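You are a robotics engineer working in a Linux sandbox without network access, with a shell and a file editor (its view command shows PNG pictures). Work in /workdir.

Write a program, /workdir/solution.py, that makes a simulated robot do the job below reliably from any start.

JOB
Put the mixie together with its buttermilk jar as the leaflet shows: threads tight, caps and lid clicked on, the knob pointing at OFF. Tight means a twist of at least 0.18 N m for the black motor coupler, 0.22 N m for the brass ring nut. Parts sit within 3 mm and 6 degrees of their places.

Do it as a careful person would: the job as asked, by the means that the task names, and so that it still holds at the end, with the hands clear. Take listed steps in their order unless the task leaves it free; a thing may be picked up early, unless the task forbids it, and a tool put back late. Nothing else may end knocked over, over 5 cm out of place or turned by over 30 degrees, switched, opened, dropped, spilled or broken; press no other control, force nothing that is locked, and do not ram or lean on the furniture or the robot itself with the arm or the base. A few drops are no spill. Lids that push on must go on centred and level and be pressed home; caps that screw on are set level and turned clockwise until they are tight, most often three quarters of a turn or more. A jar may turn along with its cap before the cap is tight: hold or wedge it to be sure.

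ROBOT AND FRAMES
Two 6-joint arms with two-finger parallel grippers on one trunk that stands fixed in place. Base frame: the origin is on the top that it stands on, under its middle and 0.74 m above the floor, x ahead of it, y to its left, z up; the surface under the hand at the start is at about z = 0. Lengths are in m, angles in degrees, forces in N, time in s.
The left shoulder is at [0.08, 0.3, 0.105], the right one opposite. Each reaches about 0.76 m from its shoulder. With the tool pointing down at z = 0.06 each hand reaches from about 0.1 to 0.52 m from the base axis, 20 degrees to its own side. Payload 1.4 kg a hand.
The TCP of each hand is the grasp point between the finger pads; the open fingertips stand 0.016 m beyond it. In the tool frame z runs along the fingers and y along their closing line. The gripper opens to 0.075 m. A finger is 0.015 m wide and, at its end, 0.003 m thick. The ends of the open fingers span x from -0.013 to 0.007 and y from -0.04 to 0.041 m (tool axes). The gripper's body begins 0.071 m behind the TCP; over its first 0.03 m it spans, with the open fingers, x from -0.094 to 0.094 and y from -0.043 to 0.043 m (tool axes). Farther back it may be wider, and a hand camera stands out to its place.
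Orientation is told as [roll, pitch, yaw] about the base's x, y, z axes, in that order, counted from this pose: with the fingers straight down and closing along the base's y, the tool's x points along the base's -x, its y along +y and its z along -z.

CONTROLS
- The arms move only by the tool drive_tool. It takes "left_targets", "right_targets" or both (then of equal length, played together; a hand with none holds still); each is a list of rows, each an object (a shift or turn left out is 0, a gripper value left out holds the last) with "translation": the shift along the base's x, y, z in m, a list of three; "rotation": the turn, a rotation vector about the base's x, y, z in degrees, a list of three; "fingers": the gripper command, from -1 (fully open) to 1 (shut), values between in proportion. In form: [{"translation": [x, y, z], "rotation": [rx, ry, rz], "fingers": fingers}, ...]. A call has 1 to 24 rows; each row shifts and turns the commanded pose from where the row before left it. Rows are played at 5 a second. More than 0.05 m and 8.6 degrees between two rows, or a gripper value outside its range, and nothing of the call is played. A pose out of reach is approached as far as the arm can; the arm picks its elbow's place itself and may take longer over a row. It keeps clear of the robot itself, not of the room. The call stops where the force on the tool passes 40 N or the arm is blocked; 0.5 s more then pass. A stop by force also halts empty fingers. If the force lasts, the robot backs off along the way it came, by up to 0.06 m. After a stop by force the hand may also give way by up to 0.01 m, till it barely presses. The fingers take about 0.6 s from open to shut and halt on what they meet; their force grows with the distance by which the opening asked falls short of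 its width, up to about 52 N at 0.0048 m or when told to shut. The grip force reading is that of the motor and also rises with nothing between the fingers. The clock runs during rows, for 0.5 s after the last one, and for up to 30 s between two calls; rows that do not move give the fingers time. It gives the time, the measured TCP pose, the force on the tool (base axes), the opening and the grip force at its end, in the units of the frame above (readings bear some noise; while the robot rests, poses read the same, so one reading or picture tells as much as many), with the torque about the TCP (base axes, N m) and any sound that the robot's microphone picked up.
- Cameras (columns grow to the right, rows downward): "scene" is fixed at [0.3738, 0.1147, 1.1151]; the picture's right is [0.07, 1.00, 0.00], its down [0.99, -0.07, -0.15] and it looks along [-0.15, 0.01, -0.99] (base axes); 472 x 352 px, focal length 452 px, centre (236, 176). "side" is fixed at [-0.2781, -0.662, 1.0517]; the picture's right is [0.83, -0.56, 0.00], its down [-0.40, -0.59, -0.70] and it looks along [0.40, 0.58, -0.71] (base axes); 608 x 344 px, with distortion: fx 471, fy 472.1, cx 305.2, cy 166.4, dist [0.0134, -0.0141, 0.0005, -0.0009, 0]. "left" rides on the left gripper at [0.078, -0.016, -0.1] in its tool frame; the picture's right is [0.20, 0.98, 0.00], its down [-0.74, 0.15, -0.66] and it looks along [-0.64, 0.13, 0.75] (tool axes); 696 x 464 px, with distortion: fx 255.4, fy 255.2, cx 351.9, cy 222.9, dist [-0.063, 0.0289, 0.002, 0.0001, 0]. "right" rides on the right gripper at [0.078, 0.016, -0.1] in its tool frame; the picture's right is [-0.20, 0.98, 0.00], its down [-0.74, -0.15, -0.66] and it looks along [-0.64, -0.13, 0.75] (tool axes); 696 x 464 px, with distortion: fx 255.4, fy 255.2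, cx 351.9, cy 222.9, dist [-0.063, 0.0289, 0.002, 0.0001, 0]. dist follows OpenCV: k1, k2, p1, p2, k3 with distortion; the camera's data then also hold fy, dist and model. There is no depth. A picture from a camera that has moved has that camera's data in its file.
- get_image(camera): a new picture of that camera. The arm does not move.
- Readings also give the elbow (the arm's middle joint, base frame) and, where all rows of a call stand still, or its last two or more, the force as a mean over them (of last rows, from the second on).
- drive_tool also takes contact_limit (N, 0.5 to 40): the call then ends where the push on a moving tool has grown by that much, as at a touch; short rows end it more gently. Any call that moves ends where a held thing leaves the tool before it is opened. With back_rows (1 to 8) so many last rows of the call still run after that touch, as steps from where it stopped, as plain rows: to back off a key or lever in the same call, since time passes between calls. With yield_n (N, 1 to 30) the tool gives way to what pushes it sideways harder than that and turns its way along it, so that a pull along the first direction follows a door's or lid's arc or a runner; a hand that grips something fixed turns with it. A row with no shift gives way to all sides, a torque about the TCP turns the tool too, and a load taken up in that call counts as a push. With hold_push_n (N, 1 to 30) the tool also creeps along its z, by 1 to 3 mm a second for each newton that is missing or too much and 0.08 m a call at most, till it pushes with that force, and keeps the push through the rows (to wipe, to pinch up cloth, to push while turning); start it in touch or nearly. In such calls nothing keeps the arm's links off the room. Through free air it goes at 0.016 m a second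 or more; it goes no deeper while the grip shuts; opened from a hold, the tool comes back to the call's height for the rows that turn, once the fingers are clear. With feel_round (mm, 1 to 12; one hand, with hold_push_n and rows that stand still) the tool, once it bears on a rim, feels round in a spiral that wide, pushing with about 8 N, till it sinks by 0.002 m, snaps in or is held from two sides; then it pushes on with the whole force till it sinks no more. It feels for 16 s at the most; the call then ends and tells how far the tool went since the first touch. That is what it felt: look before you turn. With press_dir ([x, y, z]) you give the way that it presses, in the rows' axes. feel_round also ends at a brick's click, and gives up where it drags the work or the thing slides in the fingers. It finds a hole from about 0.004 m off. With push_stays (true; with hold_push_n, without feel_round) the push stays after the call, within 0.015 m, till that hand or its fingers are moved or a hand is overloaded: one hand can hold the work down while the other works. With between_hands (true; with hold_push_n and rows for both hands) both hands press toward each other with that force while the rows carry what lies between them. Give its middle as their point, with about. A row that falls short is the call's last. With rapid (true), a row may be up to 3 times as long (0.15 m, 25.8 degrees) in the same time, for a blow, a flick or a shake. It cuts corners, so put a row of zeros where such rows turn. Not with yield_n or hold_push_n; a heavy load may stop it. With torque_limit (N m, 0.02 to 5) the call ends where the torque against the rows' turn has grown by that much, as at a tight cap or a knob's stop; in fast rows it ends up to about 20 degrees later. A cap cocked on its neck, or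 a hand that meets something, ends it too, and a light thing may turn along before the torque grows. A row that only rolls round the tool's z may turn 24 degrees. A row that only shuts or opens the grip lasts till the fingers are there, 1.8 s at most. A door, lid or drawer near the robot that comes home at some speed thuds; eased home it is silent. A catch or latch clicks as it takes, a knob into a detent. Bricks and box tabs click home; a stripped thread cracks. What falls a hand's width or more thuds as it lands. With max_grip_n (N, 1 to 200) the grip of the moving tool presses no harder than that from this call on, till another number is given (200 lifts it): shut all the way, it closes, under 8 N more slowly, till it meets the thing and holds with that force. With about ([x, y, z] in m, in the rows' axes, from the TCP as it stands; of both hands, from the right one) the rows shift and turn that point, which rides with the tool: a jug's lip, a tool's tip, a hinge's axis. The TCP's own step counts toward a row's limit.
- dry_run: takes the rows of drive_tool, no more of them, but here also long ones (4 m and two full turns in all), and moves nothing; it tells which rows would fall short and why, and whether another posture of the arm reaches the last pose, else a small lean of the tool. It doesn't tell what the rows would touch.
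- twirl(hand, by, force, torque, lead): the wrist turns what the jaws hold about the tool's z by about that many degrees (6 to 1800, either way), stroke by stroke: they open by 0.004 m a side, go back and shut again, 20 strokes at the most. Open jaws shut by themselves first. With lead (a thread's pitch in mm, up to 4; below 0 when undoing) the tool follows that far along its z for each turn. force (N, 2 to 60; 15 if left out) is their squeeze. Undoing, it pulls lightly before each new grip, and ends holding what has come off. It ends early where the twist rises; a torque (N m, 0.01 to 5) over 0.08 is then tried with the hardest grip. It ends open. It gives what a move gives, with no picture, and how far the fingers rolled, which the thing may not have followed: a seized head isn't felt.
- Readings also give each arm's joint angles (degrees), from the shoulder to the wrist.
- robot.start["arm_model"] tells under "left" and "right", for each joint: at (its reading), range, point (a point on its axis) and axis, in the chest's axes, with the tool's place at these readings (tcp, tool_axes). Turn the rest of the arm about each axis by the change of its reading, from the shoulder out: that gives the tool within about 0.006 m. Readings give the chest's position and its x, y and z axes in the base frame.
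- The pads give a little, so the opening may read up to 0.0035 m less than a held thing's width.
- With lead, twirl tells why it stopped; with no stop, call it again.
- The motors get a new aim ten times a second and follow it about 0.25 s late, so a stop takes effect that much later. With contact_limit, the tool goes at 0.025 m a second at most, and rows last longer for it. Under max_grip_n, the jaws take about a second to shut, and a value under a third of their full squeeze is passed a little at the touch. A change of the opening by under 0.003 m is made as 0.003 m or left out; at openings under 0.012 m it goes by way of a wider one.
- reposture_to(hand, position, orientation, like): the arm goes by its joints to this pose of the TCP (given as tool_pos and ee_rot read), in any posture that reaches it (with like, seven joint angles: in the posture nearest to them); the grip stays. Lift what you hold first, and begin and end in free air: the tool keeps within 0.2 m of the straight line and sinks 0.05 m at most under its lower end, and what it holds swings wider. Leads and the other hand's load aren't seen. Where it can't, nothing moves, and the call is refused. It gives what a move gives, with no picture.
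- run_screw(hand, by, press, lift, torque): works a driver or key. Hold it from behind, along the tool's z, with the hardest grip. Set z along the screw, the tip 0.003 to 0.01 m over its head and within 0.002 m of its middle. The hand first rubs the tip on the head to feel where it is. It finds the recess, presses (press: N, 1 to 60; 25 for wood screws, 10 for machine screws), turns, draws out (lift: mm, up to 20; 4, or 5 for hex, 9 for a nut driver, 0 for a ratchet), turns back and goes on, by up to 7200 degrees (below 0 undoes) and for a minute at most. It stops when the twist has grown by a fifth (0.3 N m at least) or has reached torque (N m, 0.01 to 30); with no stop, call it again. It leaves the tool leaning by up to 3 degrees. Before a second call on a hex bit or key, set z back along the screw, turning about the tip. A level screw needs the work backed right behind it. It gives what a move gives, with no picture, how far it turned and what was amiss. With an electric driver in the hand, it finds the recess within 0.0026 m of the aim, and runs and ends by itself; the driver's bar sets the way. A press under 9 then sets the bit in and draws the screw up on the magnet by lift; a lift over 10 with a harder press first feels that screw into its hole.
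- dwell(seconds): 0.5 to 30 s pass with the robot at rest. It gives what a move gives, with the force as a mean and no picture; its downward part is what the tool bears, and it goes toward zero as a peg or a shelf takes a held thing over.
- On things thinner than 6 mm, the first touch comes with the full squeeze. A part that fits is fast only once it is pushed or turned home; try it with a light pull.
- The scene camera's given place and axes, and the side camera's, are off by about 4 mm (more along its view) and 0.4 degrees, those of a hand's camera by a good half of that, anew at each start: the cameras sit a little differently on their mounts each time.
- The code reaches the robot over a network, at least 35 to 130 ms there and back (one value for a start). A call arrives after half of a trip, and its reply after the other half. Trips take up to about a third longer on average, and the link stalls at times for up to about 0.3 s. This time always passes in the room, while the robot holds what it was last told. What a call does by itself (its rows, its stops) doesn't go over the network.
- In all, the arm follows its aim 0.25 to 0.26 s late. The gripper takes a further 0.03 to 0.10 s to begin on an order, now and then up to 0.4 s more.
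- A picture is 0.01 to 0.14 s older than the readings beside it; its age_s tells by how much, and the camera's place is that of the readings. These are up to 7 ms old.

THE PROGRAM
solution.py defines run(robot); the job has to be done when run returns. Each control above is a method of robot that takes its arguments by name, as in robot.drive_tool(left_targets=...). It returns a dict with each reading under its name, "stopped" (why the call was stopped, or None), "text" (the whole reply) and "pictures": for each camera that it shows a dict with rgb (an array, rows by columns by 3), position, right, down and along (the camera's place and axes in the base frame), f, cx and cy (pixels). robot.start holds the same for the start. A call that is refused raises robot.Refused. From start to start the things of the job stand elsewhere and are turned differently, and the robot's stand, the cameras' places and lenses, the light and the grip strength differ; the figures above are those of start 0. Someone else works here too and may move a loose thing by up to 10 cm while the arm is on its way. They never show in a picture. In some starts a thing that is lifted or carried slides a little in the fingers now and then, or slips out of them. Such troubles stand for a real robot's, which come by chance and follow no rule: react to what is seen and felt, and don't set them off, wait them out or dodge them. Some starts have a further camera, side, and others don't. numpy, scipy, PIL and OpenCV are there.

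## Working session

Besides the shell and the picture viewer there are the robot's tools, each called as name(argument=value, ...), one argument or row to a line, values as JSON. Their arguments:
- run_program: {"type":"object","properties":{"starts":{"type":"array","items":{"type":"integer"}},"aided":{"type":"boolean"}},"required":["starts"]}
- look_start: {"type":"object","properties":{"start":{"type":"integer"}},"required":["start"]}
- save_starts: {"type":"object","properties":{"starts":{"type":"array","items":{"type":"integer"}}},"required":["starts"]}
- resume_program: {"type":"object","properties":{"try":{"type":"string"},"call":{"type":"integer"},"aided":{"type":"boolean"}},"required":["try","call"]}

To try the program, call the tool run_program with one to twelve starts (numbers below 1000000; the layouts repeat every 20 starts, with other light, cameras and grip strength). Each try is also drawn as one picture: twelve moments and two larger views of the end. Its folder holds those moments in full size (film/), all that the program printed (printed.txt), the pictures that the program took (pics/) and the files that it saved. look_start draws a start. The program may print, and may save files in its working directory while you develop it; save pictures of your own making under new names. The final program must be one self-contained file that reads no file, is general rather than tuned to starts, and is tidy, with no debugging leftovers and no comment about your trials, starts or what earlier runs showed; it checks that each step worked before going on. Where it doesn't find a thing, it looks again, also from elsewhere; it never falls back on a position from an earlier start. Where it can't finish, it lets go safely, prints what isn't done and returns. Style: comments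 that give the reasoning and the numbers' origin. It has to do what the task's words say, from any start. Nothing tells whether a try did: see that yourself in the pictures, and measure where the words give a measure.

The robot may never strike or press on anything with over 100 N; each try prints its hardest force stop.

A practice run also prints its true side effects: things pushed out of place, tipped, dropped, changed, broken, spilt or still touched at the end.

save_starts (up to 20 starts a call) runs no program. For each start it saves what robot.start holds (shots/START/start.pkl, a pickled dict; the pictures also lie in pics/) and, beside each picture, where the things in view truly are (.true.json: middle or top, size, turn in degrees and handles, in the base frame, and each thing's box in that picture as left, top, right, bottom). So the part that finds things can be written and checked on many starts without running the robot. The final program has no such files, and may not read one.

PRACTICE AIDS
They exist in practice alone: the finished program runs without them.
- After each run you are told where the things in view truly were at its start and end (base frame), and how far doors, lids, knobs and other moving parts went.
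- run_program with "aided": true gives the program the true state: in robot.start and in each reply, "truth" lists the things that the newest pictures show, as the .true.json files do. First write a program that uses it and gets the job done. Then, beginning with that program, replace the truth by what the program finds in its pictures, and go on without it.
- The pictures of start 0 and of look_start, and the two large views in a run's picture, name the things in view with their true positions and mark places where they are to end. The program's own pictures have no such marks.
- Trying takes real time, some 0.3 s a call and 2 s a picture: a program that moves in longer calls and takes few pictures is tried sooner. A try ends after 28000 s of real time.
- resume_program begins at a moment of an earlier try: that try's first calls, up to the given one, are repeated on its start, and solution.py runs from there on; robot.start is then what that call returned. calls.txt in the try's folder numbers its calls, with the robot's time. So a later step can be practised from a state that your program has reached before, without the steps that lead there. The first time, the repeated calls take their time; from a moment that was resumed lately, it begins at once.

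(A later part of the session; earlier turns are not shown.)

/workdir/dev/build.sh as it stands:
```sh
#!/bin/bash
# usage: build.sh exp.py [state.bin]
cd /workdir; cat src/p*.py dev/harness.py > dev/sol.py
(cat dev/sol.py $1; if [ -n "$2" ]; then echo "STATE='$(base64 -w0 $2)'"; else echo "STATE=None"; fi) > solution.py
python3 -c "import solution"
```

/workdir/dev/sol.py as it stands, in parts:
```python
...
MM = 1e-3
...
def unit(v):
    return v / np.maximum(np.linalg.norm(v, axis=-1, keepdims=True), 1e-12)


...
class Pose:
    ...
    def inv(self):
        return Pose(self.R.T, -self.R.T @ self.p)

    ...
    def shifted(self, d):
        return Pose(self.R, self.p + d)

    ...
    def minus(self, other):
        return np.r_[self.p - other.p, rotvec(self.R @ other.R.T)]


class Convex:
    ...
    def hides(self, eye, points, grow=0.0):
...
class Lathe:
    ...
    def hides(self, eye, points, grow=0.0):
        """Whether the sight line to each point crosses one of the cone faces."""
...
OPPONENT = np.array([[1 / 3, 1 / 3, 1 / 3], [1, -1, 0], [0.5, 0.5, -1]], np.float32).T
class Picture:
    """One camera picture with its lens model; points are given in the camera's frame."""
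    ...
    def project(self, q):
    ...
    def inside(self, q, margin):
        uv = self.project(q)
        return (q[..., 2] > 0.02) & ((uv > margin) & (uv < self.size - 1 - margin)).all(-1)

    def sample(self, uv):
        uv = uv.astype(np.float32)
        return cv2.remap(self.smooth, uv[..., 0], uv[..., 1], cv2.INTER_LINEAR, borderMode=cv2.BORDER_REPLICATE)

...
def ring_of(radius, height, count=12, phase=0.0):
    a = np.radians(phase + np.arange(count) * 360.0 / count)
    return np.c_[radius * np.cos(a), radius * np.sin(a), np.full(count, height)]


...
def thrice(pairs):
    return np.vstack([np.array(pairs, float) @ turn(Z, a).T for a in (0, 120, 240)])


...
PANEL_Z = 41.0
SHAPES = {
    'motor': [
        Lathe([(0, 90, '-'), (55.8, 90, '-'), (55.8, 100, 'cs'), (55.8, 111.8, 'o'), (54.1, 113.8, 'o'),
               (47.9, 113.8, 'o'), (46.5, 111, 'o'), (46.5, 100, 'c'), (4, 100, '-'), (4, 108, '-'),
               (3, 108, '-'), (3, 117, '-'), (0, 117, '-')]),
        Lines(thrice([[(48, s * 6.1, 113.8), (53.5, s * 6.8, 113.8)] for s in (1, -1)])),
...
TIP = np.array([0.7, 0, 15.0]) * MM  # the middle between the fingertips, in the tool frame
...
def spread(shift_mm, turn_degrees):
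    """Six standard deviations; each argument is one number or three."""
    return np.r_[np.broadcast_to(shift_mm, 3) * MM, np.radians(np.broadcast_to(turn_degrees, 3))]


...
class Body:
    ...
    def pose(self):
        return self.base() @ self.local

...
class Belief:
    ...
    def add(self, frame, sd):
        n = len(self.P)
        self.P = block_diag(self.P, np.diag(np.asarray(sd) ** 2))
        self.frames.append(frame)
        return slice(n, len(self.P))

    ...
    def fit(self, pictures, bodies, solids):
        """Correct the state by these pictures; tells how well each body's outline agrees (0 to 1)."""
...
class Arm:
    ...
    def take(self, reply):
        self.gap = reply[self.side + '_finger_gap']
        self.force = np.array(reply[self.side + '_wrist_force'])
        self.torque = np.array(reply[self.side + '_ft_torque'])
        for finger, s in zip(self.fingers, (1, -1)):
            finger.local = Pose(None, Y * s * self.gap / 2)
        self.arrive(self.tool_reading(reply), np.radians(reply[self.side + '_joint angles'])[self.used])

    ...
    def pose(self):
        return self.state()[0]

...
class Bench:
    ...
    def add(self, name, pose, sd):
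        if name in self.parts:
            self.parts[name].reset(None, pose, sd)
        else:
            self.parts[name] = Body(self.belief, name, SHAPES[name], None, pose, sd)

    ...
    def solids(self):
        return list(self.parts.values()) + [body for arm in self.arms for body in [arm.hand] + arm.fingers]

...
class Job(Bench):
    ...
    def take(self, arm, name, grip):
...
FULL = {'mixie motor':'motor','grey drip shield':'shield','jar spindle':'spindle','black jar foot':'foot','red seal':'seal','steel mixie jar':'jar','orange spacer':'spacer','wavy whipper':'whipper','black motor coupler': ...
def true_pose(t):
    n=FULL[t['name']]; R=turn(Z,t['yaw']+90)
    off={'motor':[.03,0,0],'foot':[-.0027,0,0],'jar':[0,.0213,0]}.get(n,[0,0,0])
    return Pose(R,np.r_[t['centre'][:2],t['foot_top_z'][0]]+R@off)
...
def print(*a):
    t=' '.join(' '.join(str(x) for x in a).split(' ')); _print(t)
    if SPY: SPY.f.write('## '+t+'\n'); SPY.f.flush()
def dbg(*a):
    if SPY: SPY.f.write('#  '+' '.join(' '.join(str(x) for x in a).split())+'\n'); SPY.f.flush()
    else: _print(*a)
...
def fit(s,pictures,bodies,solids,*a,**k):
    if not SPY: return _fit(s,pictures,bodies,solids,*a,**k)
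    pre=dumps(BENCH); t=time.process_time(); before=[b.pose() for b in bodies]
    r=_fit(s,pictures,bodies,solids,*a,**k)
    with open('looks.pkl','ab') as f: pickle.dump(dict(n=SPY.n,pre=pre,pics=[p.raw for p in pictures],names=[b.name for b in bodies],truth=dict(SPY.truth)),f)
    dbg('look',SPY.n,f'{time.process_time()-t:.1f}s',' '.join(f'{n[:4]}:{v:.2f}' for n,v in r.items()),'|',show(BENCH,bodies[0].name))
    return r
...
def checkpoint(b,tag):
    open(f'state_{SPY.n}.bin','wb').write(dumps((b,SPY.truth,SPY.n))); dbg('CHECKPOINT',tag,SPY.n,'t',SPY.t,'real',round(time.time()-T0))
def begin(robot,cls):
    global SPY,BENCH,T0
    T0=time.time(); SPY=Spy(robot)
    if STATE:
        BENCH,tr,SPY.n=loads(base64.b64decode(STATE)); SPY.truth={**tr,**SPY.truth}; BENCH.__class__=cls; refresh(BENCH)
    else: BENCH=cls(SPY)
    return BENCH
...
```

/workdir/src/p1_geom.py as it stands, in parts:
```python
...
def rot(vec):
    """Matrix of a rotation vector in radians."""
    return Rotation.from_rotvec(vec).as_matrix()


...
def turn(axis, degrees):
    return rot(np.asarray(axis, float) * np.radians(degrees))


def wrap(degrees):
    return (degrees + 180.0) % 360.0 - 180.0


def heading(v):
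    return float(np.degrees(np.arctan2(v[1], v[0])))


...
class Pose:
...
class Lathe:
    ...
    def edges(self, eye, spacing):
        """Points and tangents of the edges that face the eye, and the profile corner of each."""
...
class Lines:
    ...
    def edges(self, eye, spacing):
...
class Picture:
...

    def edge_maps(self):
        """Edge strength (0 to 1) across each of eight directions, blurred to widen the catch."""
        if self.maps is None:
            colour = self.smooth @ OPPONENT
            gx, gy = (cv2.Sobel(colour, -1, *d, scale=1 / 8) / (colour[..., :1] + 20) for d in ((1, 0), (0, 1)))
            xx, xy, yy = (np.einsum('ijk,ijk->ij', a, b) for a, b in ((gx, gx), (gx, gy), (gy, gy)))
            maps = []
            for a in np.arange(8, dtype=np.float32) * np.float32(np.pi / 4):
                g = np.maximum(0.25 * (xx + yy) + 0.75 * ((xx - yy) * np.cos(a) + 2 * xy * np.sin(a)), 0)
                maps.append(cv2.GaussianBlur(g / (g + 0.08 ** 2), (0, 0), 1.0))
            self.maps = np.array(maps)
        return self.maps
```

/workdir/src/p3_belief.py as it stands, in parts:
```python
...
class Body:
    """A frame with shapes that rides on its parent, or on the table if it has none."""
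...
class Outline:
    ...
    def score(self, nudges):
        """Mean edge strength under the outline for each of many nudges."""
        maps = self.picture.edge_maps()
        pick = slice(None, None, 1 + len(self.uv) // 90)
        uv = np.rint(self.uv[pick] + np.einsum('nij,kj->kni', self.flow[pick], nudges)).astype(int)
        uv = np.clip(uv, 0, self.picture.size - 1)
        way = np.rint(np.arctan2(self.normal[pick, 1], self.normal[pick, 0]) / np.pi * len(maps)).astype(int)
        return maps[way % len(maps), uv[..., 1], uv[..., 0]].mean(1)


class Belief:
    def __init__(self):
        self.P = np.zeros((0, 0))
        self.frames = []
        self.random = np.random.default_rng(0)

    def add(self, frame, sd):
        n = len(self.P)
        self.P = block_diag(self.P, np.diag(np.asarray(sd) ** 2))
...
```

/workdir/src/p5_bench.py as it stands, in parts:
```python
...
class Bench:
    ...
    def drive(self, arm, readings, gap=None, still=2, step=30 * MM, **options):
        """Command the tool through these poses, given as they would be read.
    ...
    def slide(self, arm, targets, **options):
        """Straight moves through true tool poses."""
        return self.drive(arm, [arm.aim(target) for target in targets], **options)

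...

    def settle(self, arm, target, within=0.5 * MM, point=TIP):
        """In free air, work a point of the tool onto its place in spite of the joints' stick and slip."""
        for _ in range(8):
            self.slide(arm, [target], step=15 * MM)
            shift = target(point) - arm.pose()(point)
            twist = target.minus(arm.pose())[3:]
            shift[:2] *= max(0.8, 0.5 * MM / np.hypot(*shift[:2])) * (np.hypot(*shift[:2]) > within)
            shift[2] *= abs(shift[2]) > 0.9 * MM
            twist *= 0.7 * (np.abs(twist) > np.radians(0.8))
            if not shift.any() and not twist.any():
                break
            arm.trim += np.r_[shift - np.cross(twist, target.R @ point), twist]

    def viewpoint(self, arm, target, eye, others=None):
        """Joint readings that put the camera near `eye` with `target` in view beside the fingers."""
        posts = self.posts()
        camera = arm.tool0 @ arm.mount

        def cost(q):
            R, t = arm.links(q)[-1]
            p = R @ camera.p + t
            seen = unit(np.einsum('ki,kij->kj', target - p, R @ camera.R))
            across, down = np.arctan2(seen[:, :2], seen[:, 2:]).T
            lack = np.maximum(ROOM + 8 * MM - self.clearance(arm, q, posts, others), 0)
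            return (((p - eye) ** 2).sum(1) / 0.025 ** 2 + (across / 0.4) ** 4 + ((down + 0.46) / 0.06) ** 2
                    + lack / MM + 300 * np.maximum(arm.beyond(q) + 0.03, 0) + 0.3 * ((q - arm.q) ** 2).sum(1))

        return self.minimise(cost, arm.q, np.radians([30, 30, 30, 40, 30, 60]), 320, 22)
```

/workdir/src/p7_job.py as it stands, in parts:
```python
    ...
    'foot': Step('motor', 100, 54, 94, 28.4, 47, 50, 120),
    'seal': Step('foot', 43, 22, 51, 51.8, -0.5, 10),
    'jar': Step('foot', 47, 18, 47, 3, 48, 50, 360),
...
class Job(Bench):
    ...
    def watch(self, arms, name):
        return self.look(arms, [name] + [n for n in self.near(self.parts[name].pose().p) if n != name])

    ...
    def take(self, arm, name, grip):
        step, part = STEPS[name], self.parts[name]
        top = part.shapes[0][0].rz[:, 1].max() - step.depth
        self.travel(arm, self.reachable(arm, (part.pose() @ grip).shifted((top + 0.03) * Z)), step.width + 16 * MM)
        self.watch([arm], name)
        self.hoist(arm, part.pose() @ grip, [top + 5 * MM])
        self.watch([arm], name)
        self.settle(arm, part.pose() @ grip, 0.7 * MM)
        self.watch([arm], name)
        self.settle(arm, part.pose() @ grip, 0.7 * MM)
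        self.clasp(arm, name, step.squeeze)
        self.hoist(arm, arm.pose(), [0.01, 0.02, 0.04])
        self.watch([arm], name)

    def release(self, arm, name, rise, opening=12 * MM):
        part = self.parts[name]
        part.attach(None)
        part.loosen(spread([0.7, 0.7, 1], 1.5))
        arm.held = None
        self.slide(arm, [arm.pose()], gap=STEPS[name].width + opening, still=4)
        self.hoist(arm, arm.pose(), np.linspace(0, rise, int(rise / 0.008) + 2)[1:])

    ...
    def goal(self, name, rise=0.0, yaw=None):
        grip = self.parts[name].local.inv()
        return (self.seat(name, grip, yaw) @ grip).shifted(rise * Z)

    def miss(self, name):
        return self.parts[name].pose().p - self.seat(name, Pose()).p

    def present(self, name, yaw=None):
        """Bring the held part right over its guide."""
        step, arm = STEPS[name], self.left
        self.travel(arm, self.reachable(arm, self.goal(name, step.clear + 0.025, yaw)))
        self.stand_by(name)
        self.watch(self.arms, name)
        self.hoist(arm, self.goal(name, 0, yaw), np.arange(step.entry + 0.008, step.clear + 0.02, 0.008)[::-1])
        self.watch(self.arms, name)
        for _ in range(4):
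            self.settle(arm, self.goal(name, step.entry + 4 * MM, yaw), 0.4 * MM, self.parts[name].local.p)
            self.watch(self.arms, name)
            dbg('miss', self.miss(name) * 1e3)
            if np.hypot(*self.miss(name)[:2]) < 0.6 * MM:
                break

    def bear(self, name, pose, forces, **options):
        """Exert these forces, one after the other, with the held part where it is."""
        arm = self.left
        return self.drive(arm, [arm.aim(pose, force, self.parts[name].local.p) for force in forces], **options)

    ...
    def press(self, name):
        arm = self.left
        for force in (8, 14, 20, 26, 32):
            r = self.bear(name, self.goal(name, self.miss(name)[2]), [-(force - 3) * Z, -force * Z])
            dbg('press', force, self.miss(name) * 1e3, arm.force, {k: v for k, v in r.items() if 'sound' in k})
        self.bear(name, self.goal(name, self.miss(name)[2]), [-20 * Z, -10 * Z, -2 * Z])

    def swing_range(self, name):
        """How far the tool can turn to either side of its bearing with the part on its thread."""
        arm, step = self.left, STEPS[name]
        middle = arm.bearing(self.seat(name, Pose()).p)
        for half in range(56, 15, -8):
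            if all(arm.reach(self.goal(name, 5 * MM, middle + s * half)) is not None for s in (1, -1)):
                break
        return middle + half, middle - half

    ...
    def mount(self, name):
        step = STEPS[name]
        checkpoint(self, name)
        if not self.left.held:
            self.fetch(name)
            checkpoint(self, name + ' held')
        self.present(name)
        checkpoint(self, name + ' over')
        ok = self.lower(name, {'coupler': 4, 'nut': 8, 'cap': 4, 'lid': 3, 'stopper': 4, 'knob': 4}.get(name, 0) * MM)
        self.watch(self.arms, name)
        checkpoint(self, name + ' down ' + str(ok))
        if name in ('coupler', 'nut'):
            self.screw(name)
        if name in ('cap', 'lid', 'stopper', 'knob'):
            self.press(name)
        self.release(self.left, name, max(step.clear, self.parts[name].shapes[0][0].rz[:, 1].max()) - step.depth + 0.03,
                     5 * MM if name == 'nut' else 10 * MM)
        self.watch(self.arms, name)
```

```bash
cd /workdir
python3 - <<'E'
p='src/p5_bench.py'; s=open(p).read()
a=s.index('    def settle'); b=s.index('    def viewpoint')
s=s[:a]+'''    def settle(self, arm, target, within, point=TIP):
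        """In free air, work a point of the tool onto its place.

        Each try comes down from above, so that the joints' friction acts as it will on the way further down.
        """
        for _ in range(5):
            self.slide(arm, [target.shifted(rise * MM * Z) for rise in (8, 5, 2.5, 0)], step=15 * MM)
            shift = target(point) - arm.pose()(point)
            twist = target.minus(arm.pose())[3:]
            dbg('settle', shift * 1e3, np.degrees(twist))
            good = np.linalg.norm(shift * [1, 1, 0.6]) < within and np.linalg.norm(twist) < np.radians(1)
            arm.trim += (0.3 if good else 0.85) * np.r_[shift - np.cross(twist, target.R @ point), twist]
            if good:
                break

'''+s[b:]
open(p,'w').write(s)
p='src/p7_job.py'; s=open(p).read()
s=s.replace('''        self.settle(arm, part.pose() @ grip, 0.7 * MM)
        self.watch([arm], name)
        self.settle(arm, part.pose() @ grip, 0.7 * MM)
''','''        self.settle(arm, (part.pose() @ grip).shifted(4 * MM * Z), 3 * MM)
        self.watch([arm], name)
        self.settle(arm, part.pose() @ grip, 0.8 * MM)
''')
s=s.replace("0.4 * MM, self.parts","0.5 * MM, self.parts")
a=s.index('    def bear'); b=s.index('    def swing_range')
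s=s[:a]+'''    def bear(self, name, rises, forces, **options):
        """Go through these heights over the seat while the held part exerts these forces."""
        arm, point = self.left, self.parts[name].local.p
        return self.drive(arm, [arm.aim(self.goal(name, rise), force, point) for rise, force in zip(rises, forces)],
                          **options)

    def lower(self, name, floor, most):
        """Feel the part down its guide: where it sticks, rock it and push harder, up to `most` N."""
        arm, push, stuck = self.left, 0.0, 0
        for _ in range(30):
            rise = self.miss(name)[2]
            aim = max(rise - 8 * MM, floor - 4 * MM)
            r = self.bear(name, np.linspace(rise, aim, 4)[1:], [-push * Z] * 3)
            now = self.miss(name)[2]
            dbg('lower', self.miss(name) * 1e3, push, arm.force, {k: v for k, v in r.items() if 'sound' in k})
            if now < floor + 0.8 * MM - 0.07 * MM * push:
                break
            if now > rise - 2.5 * MM:
                stuck += 1
                if push >= most and stuck > 2:
                    break
                if stuck <= 2:
                    star = ring_of(1.5 * stuck, -4, 6)[[0, 3, 1, 4, 2, 5]]
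                    self.bear(name, [now] * 7, [*star, -4 * Z], step=25 * MM)
                push = min(most, push + 4 * (self.miss(name)[2] > now - 2.5 * MM))
        self.bear(name, [self.miss(name)[2]] * 2, [-push / 2 * Z, 0 * Z])
        return self.miss(name)[2] < floor + 2 * MM

'''+s[b:]
s=s.replace("""{'coupler': 4, 'nut': 8, 'cap': 4, 'lid': 3, 'stopper': 4, 'knob': 4}.get(name, 0) * MM)""","""{'coupler': 4, 'nut': 4, 'cap': -4, 'lid': -3, 'stopper': -4, 'knob': -4}.get(name, 0) * MM,
                        26 if name in ('seal', 'cap', 'lid', 'stopper', 'knob') else 4 if name in ('nut', 'coupler') else 12)""")
s=s.replace("""        if name in ('cap', 'lid', 'stopper', 'knob'):
            self.press(name)
""","")
s=s.replace("51.8, -0.5, 10)","51.8, 0, 40)")
open(p,'w').write(s)
E
cat > dev/e5.py <<'E'
def main(robot):
    b=begin(robot,Job); L,R=b.arms; n='seal'
    b.lower(n,0,26); b.watch(b.arms,n)
    b.release(L,n,.08); b.watch(b.arms,n)
    for n in ('jar','nut'): b.mount(n)
    checkpoint(b,'end')
E
dev/build.sh dev/e5.py runs/013_start9/state_430.bin; cat > dev/lgs <<'E'
#!/bin/bash
/workdir/dev/lg "$@" | sed -E 's/ [0-9.]*s / /; s/^#  //; s/\| [a-z]* \[[^]]*\] (.* rel)/| \1/; s/\. / /g; s/\.\]/]/g; s/\[ /[/g; s/ \{\}//'
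E
chmod +x dev/lgs
```

```text
(no output)
```

resume_program(
  try="013_start9",
  call=430,
  aided=true,
)

```text
start 9: the program ran to its end; ended at 736 s after 87 calls; force stops 5, the hardest at 45 N; side effects: mx spindle is still touched; picture: runs/014_start9/film.png
truly, at the start (base frame, m): mixie motor middle [0.277, 0.11, 0.059], turned -92.0 degrees; grey drip shield middle [0.242, -0.065, 0.008], turned -90.0 degrees; jar spindle middle [0.242, -0.225, 0.042], turned -90.0 degrees; black jar foot middle [0.227, 0.48, 0.037], turned -85.0 degrees; red seal middle [0.223, 0.304, 0.015], turned -85.0 degrees; steel mixie jar middle [0.396, 0.462, 0.038], turned -85.0 degrees; orange spacer middle [0.313, 0.311, 0.016], turned -85.0 degrees; wavy whipper middle [0.332, -0.16, 0.01], turned -90.0 degrees; black motor coupler middle [0.242, -0.145, 0.014], turned -90.0 degrees; brass ring nut middle [0.332, -0.07, 0.01], turned -90.0 degrees; blue spindle cap middle [0.332, -0.25, 0.013], turned -90.0 degrees; white jar lid middle [0.442, -0.11, 0.018], turned -90.0 degrees; red lid stopper middle [0.447, -0.26, 0.015], turned -90.0 degrees; speed knob middle [0.408, 0.318, 0.013], turned -85.0 degrees; teal tray middle [0.325, 0.412, 0.011], turned -85.0 degrees; dark green tray middle [0.357, -0.17, 0.007], turned -90.0 degrees
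truly, at the end (base frame, m): mixie motor middle [0.277, 0.11, 0.059], turned -92.0 degrees; jar spindle middle [0.308, 0.109, 0.157], turned -64.0 degrees; black jar foot middle [0.307, 0.107, 0.133], turned 148.0 degrees; red seal middle [0.308, 0.109, 0.146], turned -155.0 degrees; steel mixie jar middle [0.307, 0.089, 0.182], turned -95.0 degrees; orange spacer middle [0.313, 0.311, 0.016], turned -85.0 degrees; wavy whipper middle [0.332, -0.16, 0.01], turned -90.0 degrees; brass ring nut middle [0.256, -0.085, 0.01], turned -91.0 degrees; blue spindle cap middle [0.332, -0.25, 0.013], turned -90.0 degrees; white jar lid middle [0.442, -0.11, 0.018], turned -90.0 degrees; red lid stopper middle [0.447, -0.26, 0.015], turned -90.0 degrees; speed knob middle [0.408, 0.318, 0.013], turned -85.0 degrees; dark green tray middle [0.357, -0.17, 0.007], turned -90.0 degrees; mixie leaflet middle [0.65, 0.123, 0.133], turned -90.0 degrees; teal tray middle [0.325, 0.412, 0.011], turned -85.0 degrees
~~~~~~~^^^
  File "solution.py", line 1231, in mount
    self.present(name)
    ~~~~~~~~~~~~^^^^^^
  File "solution.py", line 1101, in present
    self.settle(arm, self.goal(name, step.entry + 4 * MM, yaw), 0.5 * MM, self.parts[name].local.p)
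    ~~~~~~~~~~~^^^^^^^^^^^^^^^^^^^^^^^^^^^^^^^^^^^^^^^^^^^^^^^^^^^^^^^^^^^^^^^^^^^^^^^^^^^^^^^^^^^^
  File "solution.py", line 920, in settle
    self.slide(arm, [target.shifted(rise * MM * Z) for rise in (8, 5, 2.5, 0)], step=15 * MM)
    ~~~~~~~~~~^^^^^^^^^^^^^^^^^^^^^^^^^^^^^^^^^^^^^^^^^^^^^^^^^^^^^^^^^^^^^^^^^^^^^^^^^^^^^^^
  File "solution.py", line 890, in slide
    return self.drive(arm, [arm.aim(target) for target in targets], **options)
                            ~~~~~~~^^^^^^^^
  File "solution.py", line 712, in aim
    raise Failed(f'a pose is out of the {self.side} arm\'s reach')
<run_path>.Failed: a pose is out of the left arm's reach

real 277 cpu 10
```

```bash
cd /workdir; dev/lgs 014 | head -100
```

```text
lower [0.7 0 5.7] 0.0 [1.8 -2.1 6.2]
lower [0.5 -0.1 5 ] 4.0 [2 -2.5 10.2]
lower [0.5 0.1 2.6] 8.0 [0.6 -1.5 12.5]
lower [0.5 0.5 0.7] 12.0 [1.8 -1.5 15.8]
lower [0.5 0.4 -0.2] 16.0 [-0.4 0 18.2]
lower [0.3 0.5 -1 ] 20.0 [1.6 -1.4 23.1]
look 441 seal:0.60 moto:0.59 spin:0.71 foot:0.59 | tilt[0.3 0.7] yaw -63.2 rel [0.1 -0.3 144.6] TRUE [308 109 144] top 150 tilt 0 yaw -64.0
look 445 seal:0.70 moto:0.72 spin:0.42 foot:0.67 | tilt[-0.1 0.2] yaw -63.3 rel [-0.3 -0.7 144.8] TRUE [307 109 144] top 150 tilt 0 yaw -64.0
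CHECKPOINT jar 445 t 610.6 real 59
grip jar -20.793981773095496 18.544204134900784
look 448 jar:0.71 knob:0.79 | jar [394.6 483.5 4 ] tilt[0.1 0 ] yaw 4.5 TRUE [394.1 483.2 4 ] top 72 tilt 0 yaw 5.0
look 450 jar:0.63 knob:0.81 | jar [394.6 483.6 4 ] tilt[0.1 0 ] yaw 4.5 TRUE [394.1 483.2 4 ] top 72 tilt 0 yaw 5.0
settle [-0.9 -1.7 2.5] [0.3 -0.8 -0.2]
look 452 jar:0.59 knob:0.85 | jar [394.6 483.6 4 ] tilt[0.1 0 ] yaw 4.5 TRUE [394.1 483.2 4 ] top 72 tilt 0 yaw 5.0
settle [-0.3 -1.1 1.1] [0.1 -0.3 -0.1]
settle [-0.1 -0.5 0.7] [0.2 -0.3 -0.1]
look 457 jar:0.57 | tilt[-0.1 0.5] yaw 4.7 rel [80.3 379.7 43.3] TRUE [399.5 486.2 42 ] top 112 tilt 1 yaw 4.0
CHECKPOINT jar held 457 t 630.3 real 80
eye [-83.8 -175.7 120.4] [-103.8 -134.6 100 ]
look 462 jar:0.50 foot:0.63 seal:0.68 spin:0.84 | tilt[-7.5 3.2] yaw -2.3 rel [7 3.4 214.6] TRUE [309.7 114.3 202 ] top 294 tilt 9 yaw -2.0
look 465 jar:0.49 moto:0.74 spin:0.48 foot:0.54 seal:0.61 | tilt[0.6 -0.6] yaw -1.6 rel [-0.2 5.5 171.4] TRUE [307.4 114.3 169 ] top 239 tilt 0 yaw -1.0
settle [0.1 -5.5 3.4] [-0.8 -0.9 -0.1]
settle [-1 -1.1 3.5] [-0.6 -0.3 -0.1]
settle [0.8 -0.7 0.5] [-0.2 -0.2 -0.1]
settle [-0.4 -0.1 0.3] [-0.1 -0 -0.1]
look 471 jar:0.51 moto:0.68 spin:0.38 foot:0.62 seal:0.36 | tilt[0.2 0.1] yaw -1.7 rel [0 -0.6 169.3] TRUE [307.4 108.3 168 ] top 237 tilt 0 yaw -1.0
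miss [0 -0.2 21.8]
CHECKPOINT jar over 471 t 652.2 real 114
lower [-0.5 -0 13.2] 0.0 [1.8 -0.7 -1.1]
lower [-0.8 0.3 5 ] 0.0 [1.7 -0.9 -0.7]
lower [-0.9 0.4 2.7] 0.0 [1.6 -1.2 3.6]
lower [-0.6 1.6 0.8] 4.0 [1.7 0.1 6 ]
lower [0.9 1.4 0 ] 8.0 [2.1 -0.5 10.6]
look 481 jar:0.44 moto:0.69 spin:0.53 foot:0.67 | tilt[-0.4 0.6] yaw -1.8 rel [-0.3 -0.7 149.7] TRUE [306.4 108.3 147 ] top 219 tilt 1 yaw -1.0
CHECKPOINT jar down False 481 t 668.8 real 166
look 485 jar:0.52 moto:0.71 spin:0.57 foot:0.63 | tilt[0 0.9] yaw -1.6 rel [-0.5 -0.5 149.8] TRUE [306.4 109.3 147 ] top 219 tilt 1 yaw -1.0
CHECKPOINT nut 485 t 673.6 real 175
grip nut -38.665153806653656 15.999999999999972
look 489 nut:0.01 whip:0.65 cap:0.47 lid:0.76 | nut [332.1 -70.1 4 ] tilt[-0 0] yaw 0.0 TRUE [256 -85 4] top 15 tilt 0 yaw -1.0
look 491 nut:0.02 whip:0.58 cap:0.38 lid:0.70 | nut [332.1 -70.1 4.1] tilt[-0 0] yaw 0.0 TRUE [256 -85 4] top 15 tilt 0 yaw -1.0
settle [-0.4 -2.5 -1.8] [0.3 -0.1 -0.1]
look 493 nut:0.05 whip:0.54 cap:0.40 lid:0.73 | nut [332.1 -70.1 4.1] tilt[-0 0] yaw 0.0 TRUE [256 -85 4] top 15 tilt 0 yaw -1.0
settle [-1.1 -0.9 -2.8] [0.4 0 0 ]
settle [-0.4 -0.5 0.1] [-0 -0 0]
look 498 nut:0.04 whip:0.73 cap:0.40 lid:0.82 | nut [333.1 -67.8 34.1] tilt[0.3 -1.1] yaw 0.3 TRUE [256 -85 4] top 15 tilt 0 yaw -1.0
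CHECKPOINT nut held 498 t 699.8 real 198
eye [-86.9 -110.6 188.1] [-67.1 -87.1 170 ]
look 503 nut:0.07 spin:0.54 foot:0.59 jar:0.63 | tilt[-4.6 3.6] yaw 1.4 rel [2.3 1.2 237.7] TRUE [256 -85 4] top 15 tilt 0 yaw -1.0
look 506 nut:0.07 moto:0.73 foot:0.57 jar:0.66 | tilt[-2.7 2.3] yaw 0.9 rel [2 0.8 192.5] TRUE [256 -85 4] top 15 tilt 0 yaw -1.0
settle [-2.2 -1.2 -22.8] [2.6 3.3 -0.1]
settle [-4 0.6 -20.7] [2.4 3.3 -0.2]
settle [-4.9 1.6 -16.5] [1.9 2.6 -0.1]
settle [-26.9 22.6 -12.4] [5 6.4 0.1]
settle [-33.7 26.3 -23.6] [7.1 9.5 0.1]
look 513 nut:0.07 spin:0.56 foot:0.63 jar:0.31 moto:0.73 | tilt[-9.2 7.1] yaw 1.3 rel [33.9 -25.7 192.4] TRUE [256 -85 4] top 15 tilt 0 yaw -1.0
miss [33.1 -26.2 40.9]
settle [-16.7 14.8 1.7] [2.2 3.6 0.2]
settle [-19.8 16.8 1.6] [2.8 4.4 0.5]
settle [-20.7 17.9 1.4] [4 5.1 0.5]
settle [-20.2 16.9 2 ] [4.4 4.9 0.6]
## ~~~~~~~^^^
## real 277 cpu 10
```

save_starts(
  starts=[20,21,22,23,24,25,26,27,28,29,30,31,32,33,34,35,36,37,38,39],
)

```text
shots/20: start.pkl, pics/000_scene.true.json, pics/000_right.true.json, pics/000_left.true.json, pics/000_side.true.json
shots/21: start.pkl, pics/000_scene.true.json, pics/000_right.true.json, pics/000_left.true.json, pics/000_side.true.json
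shots/22: start.pkl, pics/000_scene.true.json, pics/000_right.true.json, pics/000_left.true.json, pics/000_side.true.json
shots/23: start.pkl, pics/000_scene.true.json, pics/000_right.true.json, pics/000_left.true.json, pics/000_side.true.json
shots/24: start.pkl, pics/000_scene.true.json, pics/000_right.true.json, pics/000_left.true.json, pics/000_side.true.json
shots/25: start.pkl, pics/000_scene.true.json, pics/000_right.true.json, pics/000_left.true.json, pics/000_side.true.json
shots/26: start.pkl, pics/000_scene.true.json, pics/000_right.true.json, pics/000_left.true.json, pics/000_side.true.json
shots/27: start.pkl, pics/000_scene.true.json, pics/000_right.true.json, pics/000_left.true.json, pics/000_side.true.json
shots/28: start.pkl, pics/000_scene.true.json, pics/000_right.true.json, pics/000_left.true.json, pics/000_side.true.json
shots/29: start.pkl, pics/000_scene.true.json, pics/000_right.true.json, pics/000_left.true.json, pics/000_side.true.json
shots/30: start.pkl, pics/000_scene.true.json, pics/000_right.true.json, pics/000_left.true.json, pics/000_side.true.json
shots/31: start.pkl, pics/000_scene.true.json, pics/000_right.true.json, pics/000_left.true.json, pics/000_side.true.json
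shots/32: start.pkl, pics/000_scene.true.json, pics/000_right.true.json, pics/000_left.true.json, pics/000_side.true.json
shots/33: start.pkl, pics/000_scene.true.json, pics/000_right.true.json, pics/000_left.true.json, pics/000_side.true.json
shots/34: start.pkl, pics/000_scene.true.json, pics/000_right.true.json, pics/000_left.true.json, pics/000_side.true.json
shots/35: start.pkl, pics/000_scene.true.json, pics/000_right.true.json, pics/000_left.true.json, pics/000_side.true.json
shots/36: start.pkl, pics/000_scene.true.json, pics/000_right.true.json, pics/000_left.true.json, pics/000_side.true.json
shots/37: start.pkl, pics/000_scene.true.json, pics/000_right.true.json, pics/000_left.true.json, pics/000_side.true.json
shots/38: start.pkl, pics/000_scene.true.json, pics/000_right.true.json, pics/000_left.true.json, pics/000_side.true.json
shots/39: start.pkl, pics/000_scene.true.json, pics/000_right.true.json, pics/000_left.true.json, pics/000_side.true.json
```

```bash
cd /workdir
cat > dev/c1.py <<'E'
import sys; sys.path.insert(0,'dev')
import sol; from sol import *
import json,glob
FACE={'motor':(51,113.8),'shield':(12,8),'coupler':(13.5,19),'spindle':(11,15),'foot':(32,44),'seal':(20,5),'jar':(32,2),'nut':(18,11),'spacer':(7,8),'whipper':(18,3),'cap':(4,17),'lid':(40,13),'stopper':(7,21),'knob':(11,18)}
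class Rb: pass
def truth(s):
    return {FULL[t['name']]:t for f in glob.glob(f'shots/{s}/pics/*.true.json') for t in json.load(open(f))['things'] if t['name'] in FULL}
def bench(s,cls=Bench):
    r=Rb(); r.start=pickle.load(open(f'shots/{s}/start.pkl','rb')); return cls(r)
if __name__=='__main__':
  out=[]; tiles=[]
  def collect(s,b,p,r):
    cam=p.camera.pose()
    for n,a in r.items():
        if n=='finger' or a<.5: continue
        part=b.parts[n]; pts=part.pose()(ring_of(*FACE[n])*MM+Z*.0005); q=cam.inv()(pts); ok=p.inside(q,3)
        for so in b.solids(): ok&=~so.hides(cam.p,pts,.001)
        if ok.sum()>=6 and np.linalg.norm(q[0])<.4: out.append((s,n,np.median(p.sample(p.project(q[ok])[None])[0],0),np.percentile(p.smooth.mean(2),[10,50,97]),unit(cam.p-pts[0])[2]))
  for s in range(40):
    b=bench(s)
    for n,t in truth(s).items(): b.add(n,true_pose(t),spread([1,1,.2],[.1,.1,1]))
    for a in b.arms:
        p=Picture(b.robot.start['pictures'][a.side],a.camera,a.fingers); r=b.belief.fit([p],list(b.parts.values()),b.solids()); collect(s,b,p,r)
        if a.side==('left','right')[s%2]: tiles.append(cv2.resize(p.rgb[::-1,::-1],(174,116),interpolation=cv2.INTER_AREA))
    if s in (0,9,11):
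        for h,rd,d in pickle.load(open(f'runs/005_start{s}/log.pkl','rb'))[::2]:
            a=getattr(b,h); [x.take(rd) for x in b.arms if x.side+'_tool_pos' in rd]; p=Picture(d,a.camera,a.fingers); collect(s,b,p,b.belief.fit([p],list(b.parts.values()),b.solids()))
  pickle.dump(out,open('dev/col.pkl','wb'))
  cv2.imwrite('pics/o.png',np.vstack([np.hstack(tiles[i:i+8]) for i in range(0,40,8)])[...,::-1])
  np.set_printoptions(precision=2)
  for n in FACE:
    c=np.array([o[2] for o in out if o[1]==n]); 
    if not len(c): continue
    o=c@OPPONENT; ab=o[:,1:]/(o[:,:1]+10)
    print(n,len(c),len({o[0] for o in out if o[1]==n}),'I',np.percentile(o[:,0],[0,50,100]).round(),'a',np.percentile(ab[:,0],[0,50,100]),'b',np.percentile(ab[:,1],[0,50,100]))
E
time python3 dev/c1.py
```

```text
motor 33 3 I [44. 55. 73.] a [0.33 0.66 0.92] b [0.15 0.27 0.4 ]
shield 27 3 I [ 95. 113. 132.] a [-0.12 -0.04  0.01] b [-0.13 -0.03 -0.  ]
coupler 27 3 I [27. 39. 52.] a [-0.15 -0.02  0.01] b [-0.11 -0.02  0.03]
spindle 24 3 I [100. 121. 135.] a [-0.07  0.02  0.06] b [0.02 0.12 0.14]
foot 14 3 I [21. 27. 35.] a [-0.11 -0.03  0.04] b [-0.11 -0.04  0.04]
seal 8 3 I [62. 69. 73.] a [0.77 0.84 0.95] b [0.45 0.5  0.57]
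nut 51 3 I [ 56.  69. 119.] a [0.08 0.23 0.28] b [0.55 0.67 0.72]
spacer 32 17 I [ 76.  97. 126.] a [0.34 0.47 0.59] b [0.61 0.71 0.79]
whipper 44 10 I [ 75.  92. 131.] a [-0.09  0.    0.05] b [-0.06  0.04  0.12]
cap 49 18 I [ 41.  65. 118.] a [-0.36 -0.31 -0.24] b [-0.76 -0.66 -0.48]
lid 84 29 I [102. 147. 191.] a [-0.1   0.    0.05] b [-0.06  0.06  0.15]
stopper 67 29 I [43. 54. 70.] a [0.49 0.81 0.97] b [0.25 0.32 0.43]
knob 73 30 I [122. 151. 226.] a [-0.1  -0.02  0.06] b [-0.05  0.03  0.14]
real	0m45.801s
user	1m23.062s
sys	0m0.810s
```

View /workdir/pics/o.png

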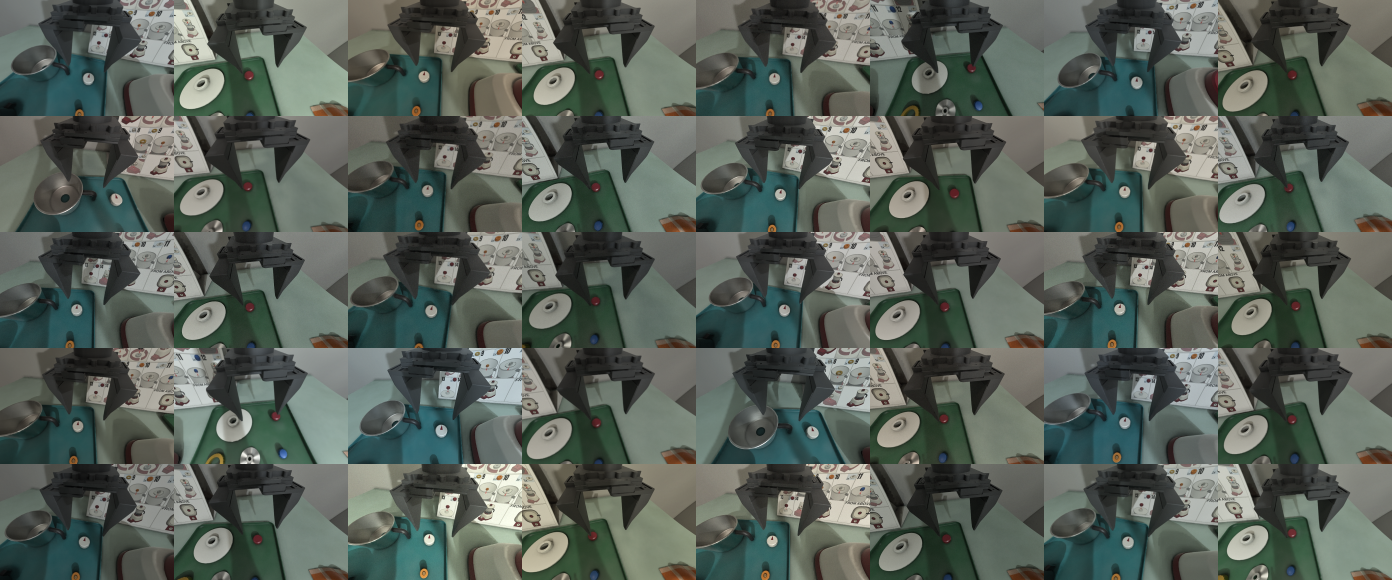

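```bash
cd /workdir; cat > src/p3b_find.py <<'E'


# ---------------------------------------------------------------- finding a part anew

class Tint:
    """A colour as two ratios that shade leaves alone, and its range of brightness."""

    def __init__(self, red, yellow, darkest, brightest):
        self.ratios, self.darkest, self.brightest = np.array([red, yellow]), darkest, brightest
        self.width = 0.17 + 0.22 * np.hypot(red, yellow)  # colour casts shift the ratios by about 0.1

    def likeness(self, rgb):
        colour = rgb @ OPPONENT
        light = colour[..., 0]
        off = (((colour[..., 1:] / (light[..., None] + 10) - self.ratios) / self.width) ** 2).sum(-1)
        off += (np.log((light + 1) / (np.clip(light, self.darkest, self.brightest) + 1)) / 0.3) ** 2
        return 1 / (1 + off ** 2)


RED, BLACK = Tint(0.72, 0.3, 25, 120), Tint(-0.02, -0.02, 0, 55)
WHITE, STEEL = Tint(-0.01, 0.05, 85, 255), Tint(0, 0.03, 30, 255)
# Each part's colour, and radius and height (mm) of a circle on its upper face that shows it.
FACES = {
    'motor': (RED, 51, 114), 'shield': (Tint(-0.04, -0.04, 65, 200), 12, 8.5), 'coupler': (BLACK, 12, 19.5),
    'spindle': (Tint(0.01, 0.1, 70, 255), 11, 15.5), 'foot': (BLACK, 34, 45), 'jar': (STEEL, 52, 64),
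    'seal': (Tint(0.84, 0.5, 35, 170), 20, 5.5), 'nut': (Tint(0.22, 0.65, 35, 200), 18, 11.5),
    'spacer': (Tint(0.47, 0.71, 45, 200), 7, 8.5), 'whipper': (STEEL, 18, 4), 'lid': (WHITE, 42, 14),
    'cap': (Tint(-0.31, -0.66, 25, 170), 5, 17.5), 'stopper': (RED, 8, 21.5), 'knob': (WHITE, 12, 18.5)}


def patch(xs, ys, z):
    return np.array([(x, y, z) for x in xs for y in ys], float)


# Coloured places (mm) that tell how a part is turned: the panel, the lugs, the handle, the pointer.
MARKS = {'motor': (RED, patch((-134, -122, -104), np.linspace(-36, 36, 9), PANEL_Z + 0.5)),
         'foot': (BLACK, thrice(patch((51, 53), (-4, -2, 0, 2, 4), 9))),
         'jar': (BLACK, patch((-4, 0, 4), (-70, -76, -82, -88), 55)),
         'knob': (RED, np.array([(4, 1, 18.5), (4, -1, 18.5), (6, 0, 18.5), (8, 0, 18.5), (10, 0, 18.5)]))}


def colour_at(picture, tint, points, solids):
    """How like `tint` the picture is at these points, and which of them can be seen."""
    camera = picture.camera.pose()
    q = camera.inv()(points)
    seen = picture.inside(q, 2)
    for solid in solids:
        seen[seen] = ~solid.hides(camera.p, points[seen], 0.0)
    return tint.likeness(picture.sample(picture.project(q))) * seen, seen


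def likely_places(picture, name, level, solids):
    """Where an upright part on this level would show its colour and its outline, best first."""
    camera, (tint, radius, height), shape = picture.camera.pose(), FACES[name], SHAPES[name][0]
    cell = 1.5 * MM
    xs, ys = (np.arange(max(c - 0.33, low), min(c + 0.33, high), cell)
              for c, low, high in zip(camera.p, (0.03, -0.7), (0.6, 0.7)))
    grid = np.stack([*np.meshgrid(xs, ys), np.full((len(ys), len(xs)), level)], -1)
    like, seen = colour_at(picture, tint, grid + height * MM * Z, [])

    def round_about(image, r):
        n = int(round(r / cell))
        kernel = cv2.circle(np.zeros((2 * n + 1, 2 * n + 1), np.float32), (n, n), n, 1)
        return cv2.filter2D(image.astype(np.float32), -1, kernel / kernel.sum(), borderType=cv2.BORDER_CONSTANT)

    within, outside = round_about(like, radius * MM), round_about(like, shape.rz[:, 0].max() + 7 * MM)
    places = grid[(within > 0.45) & (within > outside + 0.08)]
    places = places[::1 + len(places) // 20000]
    offset = camera.p - places
    distance = np.hypot(offset[:, 0], offset[:, 1])
    band, score = (np.arctan2(distance, offset[:, 2]) / 0.1).astype(int), np.zeros(len(places))
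    for k in np.unique(band):
        points, tangents, _ = shape.edges(eye := np.array([np.tan(0.1 * k + 0.05), 0, 1]) * offset[0, 2], 2 * MM)
        pick = np.flatnonzero(~shape.hides(eye, points))
        pick = pick[np.linspace(0, len(pick) - 1, 40).astype(int)]
        facing = rot(np.arctan2(offset[band == k, 1:2], offset[band == k, :1]) * Z).transpose(0, 2, 1)
        a, b = (picture.project(camera.inv()(places[band == k, None] + p[pick] @ facing))
                for p in (points, points + MM * tangents))
        score[band == k] = picture.edge_strength(a, (b - a)[..., ::-1] * [-1, 1]).mean(1)
    order = np.argsort(-score)
    places = places[order[score[order] > 0.2]]
    for solid in solids:
        places = places[~solid.hides(camera.p, places + height * MM * Z, 0.0)]
    while len(places):
        yield places[0]
        places = places[np.linalg.norm(places - places[0], axis=1) > 12 * MM]


def turn_of(picture, body, solids):
    """By how many degrees the body has to be turned to bring its mark onto that in the picture."""
    tint, points = MARKS[body.name]
    angles = np.arange(-180, 180, 1.5)
    like, seen = colour_at(picture, tint, body.pose()(points * MM @ rot(np.radians(-angles)[:, None] * Z)), solids)
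    score = like.sum(1) / np.maximum(seen.sum(1), len(points) / (3 if body.name == 'foot' else 1.2))
    k = score.argmax()
    if score[k] < 0.25 + np.percentile(score, 30):
        return None
    off = wrap(angles - angles[k])
    return angles[k] + np.average(off, weights=np.maximum(score - 0.7 * score[k], 0) * (np.abs(off) < 40))


def sightings(picture, name, level, solids, count=3):
    """Poses at which the part may stand in this picture, each with its agreement from 0 to 1."""
    found = []
    for place in itertools.islice(likely_places(picture, name, level, solids), count):
        scratch, view = Belief(), copy.copy(picture)
        view.camera, view.fingers = Body(scratch, 'camera', [], None, picture.camera.pose(), spread(0, 0)), []
        body = Body(scratch, name, SHAPES[name][:1], None, Pose(None, place), spread(2, [1.5, 1.5, 0]))
        sight = np.r_[place - view.camera.pose().p, 0, 0, 0]
        scratch.P += 0.04 ** 2 * np.outer(sight, sight)  # the camera's height and the level are unsure
        agreement = scratch.fit([view], [body], solids + [body]).get(name, 0)
        tint, radius, height = FACES[name]
        like, seen = colour_at(view, tint, body.pose()(ring_of(radius, height, 24)[None] * MM), solids)
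        if name in MARKS:
            angle = turn_of(view, body, solids + [body])
            if angle is None:
                continue
            body.local = body.local @ Pose(turn(Z, angle))
        found.append((agreement * min(1.0, like.mean() / 0.6), body.pose()))
    return sorted(found, key=lambda f: -f[0])
E
python3 - <<'E'
p='src/p1_geom.py'; s=open(p).read()
s="import copy\nimport itertools\n\n"+s
s=s.replace('''    def edge_maps(self):
        """Edge strength (0 to 1) across each of eight directions, blurred to widen the catch."""
''','''    def edge_strength(self, uv, normal):
        """How clearly (0 to 1) an edge with this normal lies at these pixels, blurred to widen the catch."""
''').replace('''        return self.maps
''','''        pixel = np.clip(np.rint(uv).astype(int), 0, self.size - 1)
        way = np.rint(np.arctan2(normal[..., 1], normal[..., 0]) / np.pi * 8).astype(int) % 8
        return self.maps[way, pixel[..., 1], pixel[..., 0]]
''')
open(p,'w').write(s)
p='src/p3_belief.py'; s=open(p).read()
a=s.index("        maps = self.picture.edge_maps()"); b=s.index("class Belief")
s=s[:a]+'''        pick = slice(None, None, 1 + len(self.uv) // 90)
        uv = self.uv[pick] + np.einsum('nij,kj->kni', self.flow[pick], nudges)
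        return self.picture.edge_strength(uv, self.normal[pick]).mean(1)


'''+s[b:]
open(p,'w').write(s)
E
sed -i 's/cat src\/p\*.py/LC_ALL=C; cat src\/p*.py/' dev/build.sh; dev/build.sh dev/e5.py
cat > dev/c2.py <<'E'
from c1 import *
rec=[]
def test(s,b,p,T,tag,tol):
    so=[x for a in b.arms for x in [a.hand]+a.fingers]
    for n in SHAPES:
        f=sightings(p,n,.012 if n in('seal','spacer') else 0 if n=='motor' else .004,so); t=true_pose(T[n])
        _,seen=colour_at(p,RED,t(ring_of(*FACES[n][1:])[None]*MM),so+[x for k,x in b.parts.items() if k!=n]); d=t.p-p.camera.pose().p; vis=seen.mean()>.9 and np.hypot(*d[:2])<1.2*-d[2] and np.hypot(*d[:2])<.27
        good=[(a,q) for a,q in f if np.linalg.norm(q.p-t.p)<tol]
        if vis or good: rec.append((n,'T',good[0][0] if good else 0,s,tag,wrap(heading(good[0][1].R[:,0])-heading(t.R[:,0])) if good else 0,vis))
        for a,q in f:
            if np.linalg.norm(q.p-t.p)>=tol: rec.append((n,'F',a,s,tag,min(T,key=lambda k:np.linalg.norm(true_pose(T[k]).p-q.p))+str(q.p*1e3),0))
t0=time.time(); k=0
for s in list(range(0,40,3))+[11]:
    b=bench(s); T=truth(s)
    for a in b.arms: test(s,b,Picture(b.robot.start['pictures'][a.side],a.camera,a.fingers),T,a.side,.03); k+=1
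    if s in (0,9,11):
        for n,t in T.items(): b.add(n,true_pose(t),spread([1,1,.2],[.1,.1,1]))
        for i,(h,rd,d) in list(enumerate(pickle.load(open(f'runs/005_start{s}/log.pkl','rb'))))[::4]:
            a=getattr(b,h); [x.take(rd) for x in b.arms if x.side+'_tool_pos' in rd]; p=Picture(d,a.camera,a.fingers); b.belief.fit([p],list(b.parts.values()),b.solids()); test(s,b,p,T,i,.012); k+=1
print((time.time()-t0)/k); np.set_printoptions(precision=2)
for n in SHAPES:
    t=[r for r in rec if r[0]==n and r[1]=='T']; v=[r[2] for r in t if r[6]]; f=sorted([r for r in rec if r[0]==n and r[1]=='F'],key=lambda r:-r[2])
    y=np.array([r[5] for r in t if r[2]>.4]); y=wrap(y*3)/3 if n=='foot' else y
    print(n,len(v),np.percentile(v,[0,10,25,50,100]),'F',[(round(r[2],2),)+r[3:6] for r in f[:2]],np.sort(np.abs(y))[[len(y)//2,-2,-1]] if n in MARKS and len(y)>1 else '')
E
python3 dev/c2.py
```

```text
Traceback (most recent call last):
  File "/workdir/dev/c2.py", line 15, in <module>
    for a in b.arms: test(s,b,Picture(b.robot.start['pictures'][a.side],a.camera,a.fingers),T,a.side,.03); k+=1
                     ~~~~^^^^^^^^^^^^^^^^^^^^^^^^^^^^^^^^^^^^^^^^^^^^^^^^^^^^^^^^^^^^^^^^^^^^^^^^^^^^^^^^
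  File "/workdir/dev/c2.py", line 6, in test
    f=sightings(p,n,.012 if n in('seal','spacer') else 0 if n=='motor' else .004,so); t=true_pose(T[n])
  File "/workdir/dev/sol.py", line 663, in sightings
    scratch.P += 0.04 ** 2 * np.outer(sight, sight)  # the camera's height and the level are unsure
    ^^^^^^^^^^^^^^^^^^^^^^^^^^^^^^^^^^^^^^^^^^^^^^^
ValueError: operands could not be broadcast together with shapes (12,12) (6,6) (12,12) 
```

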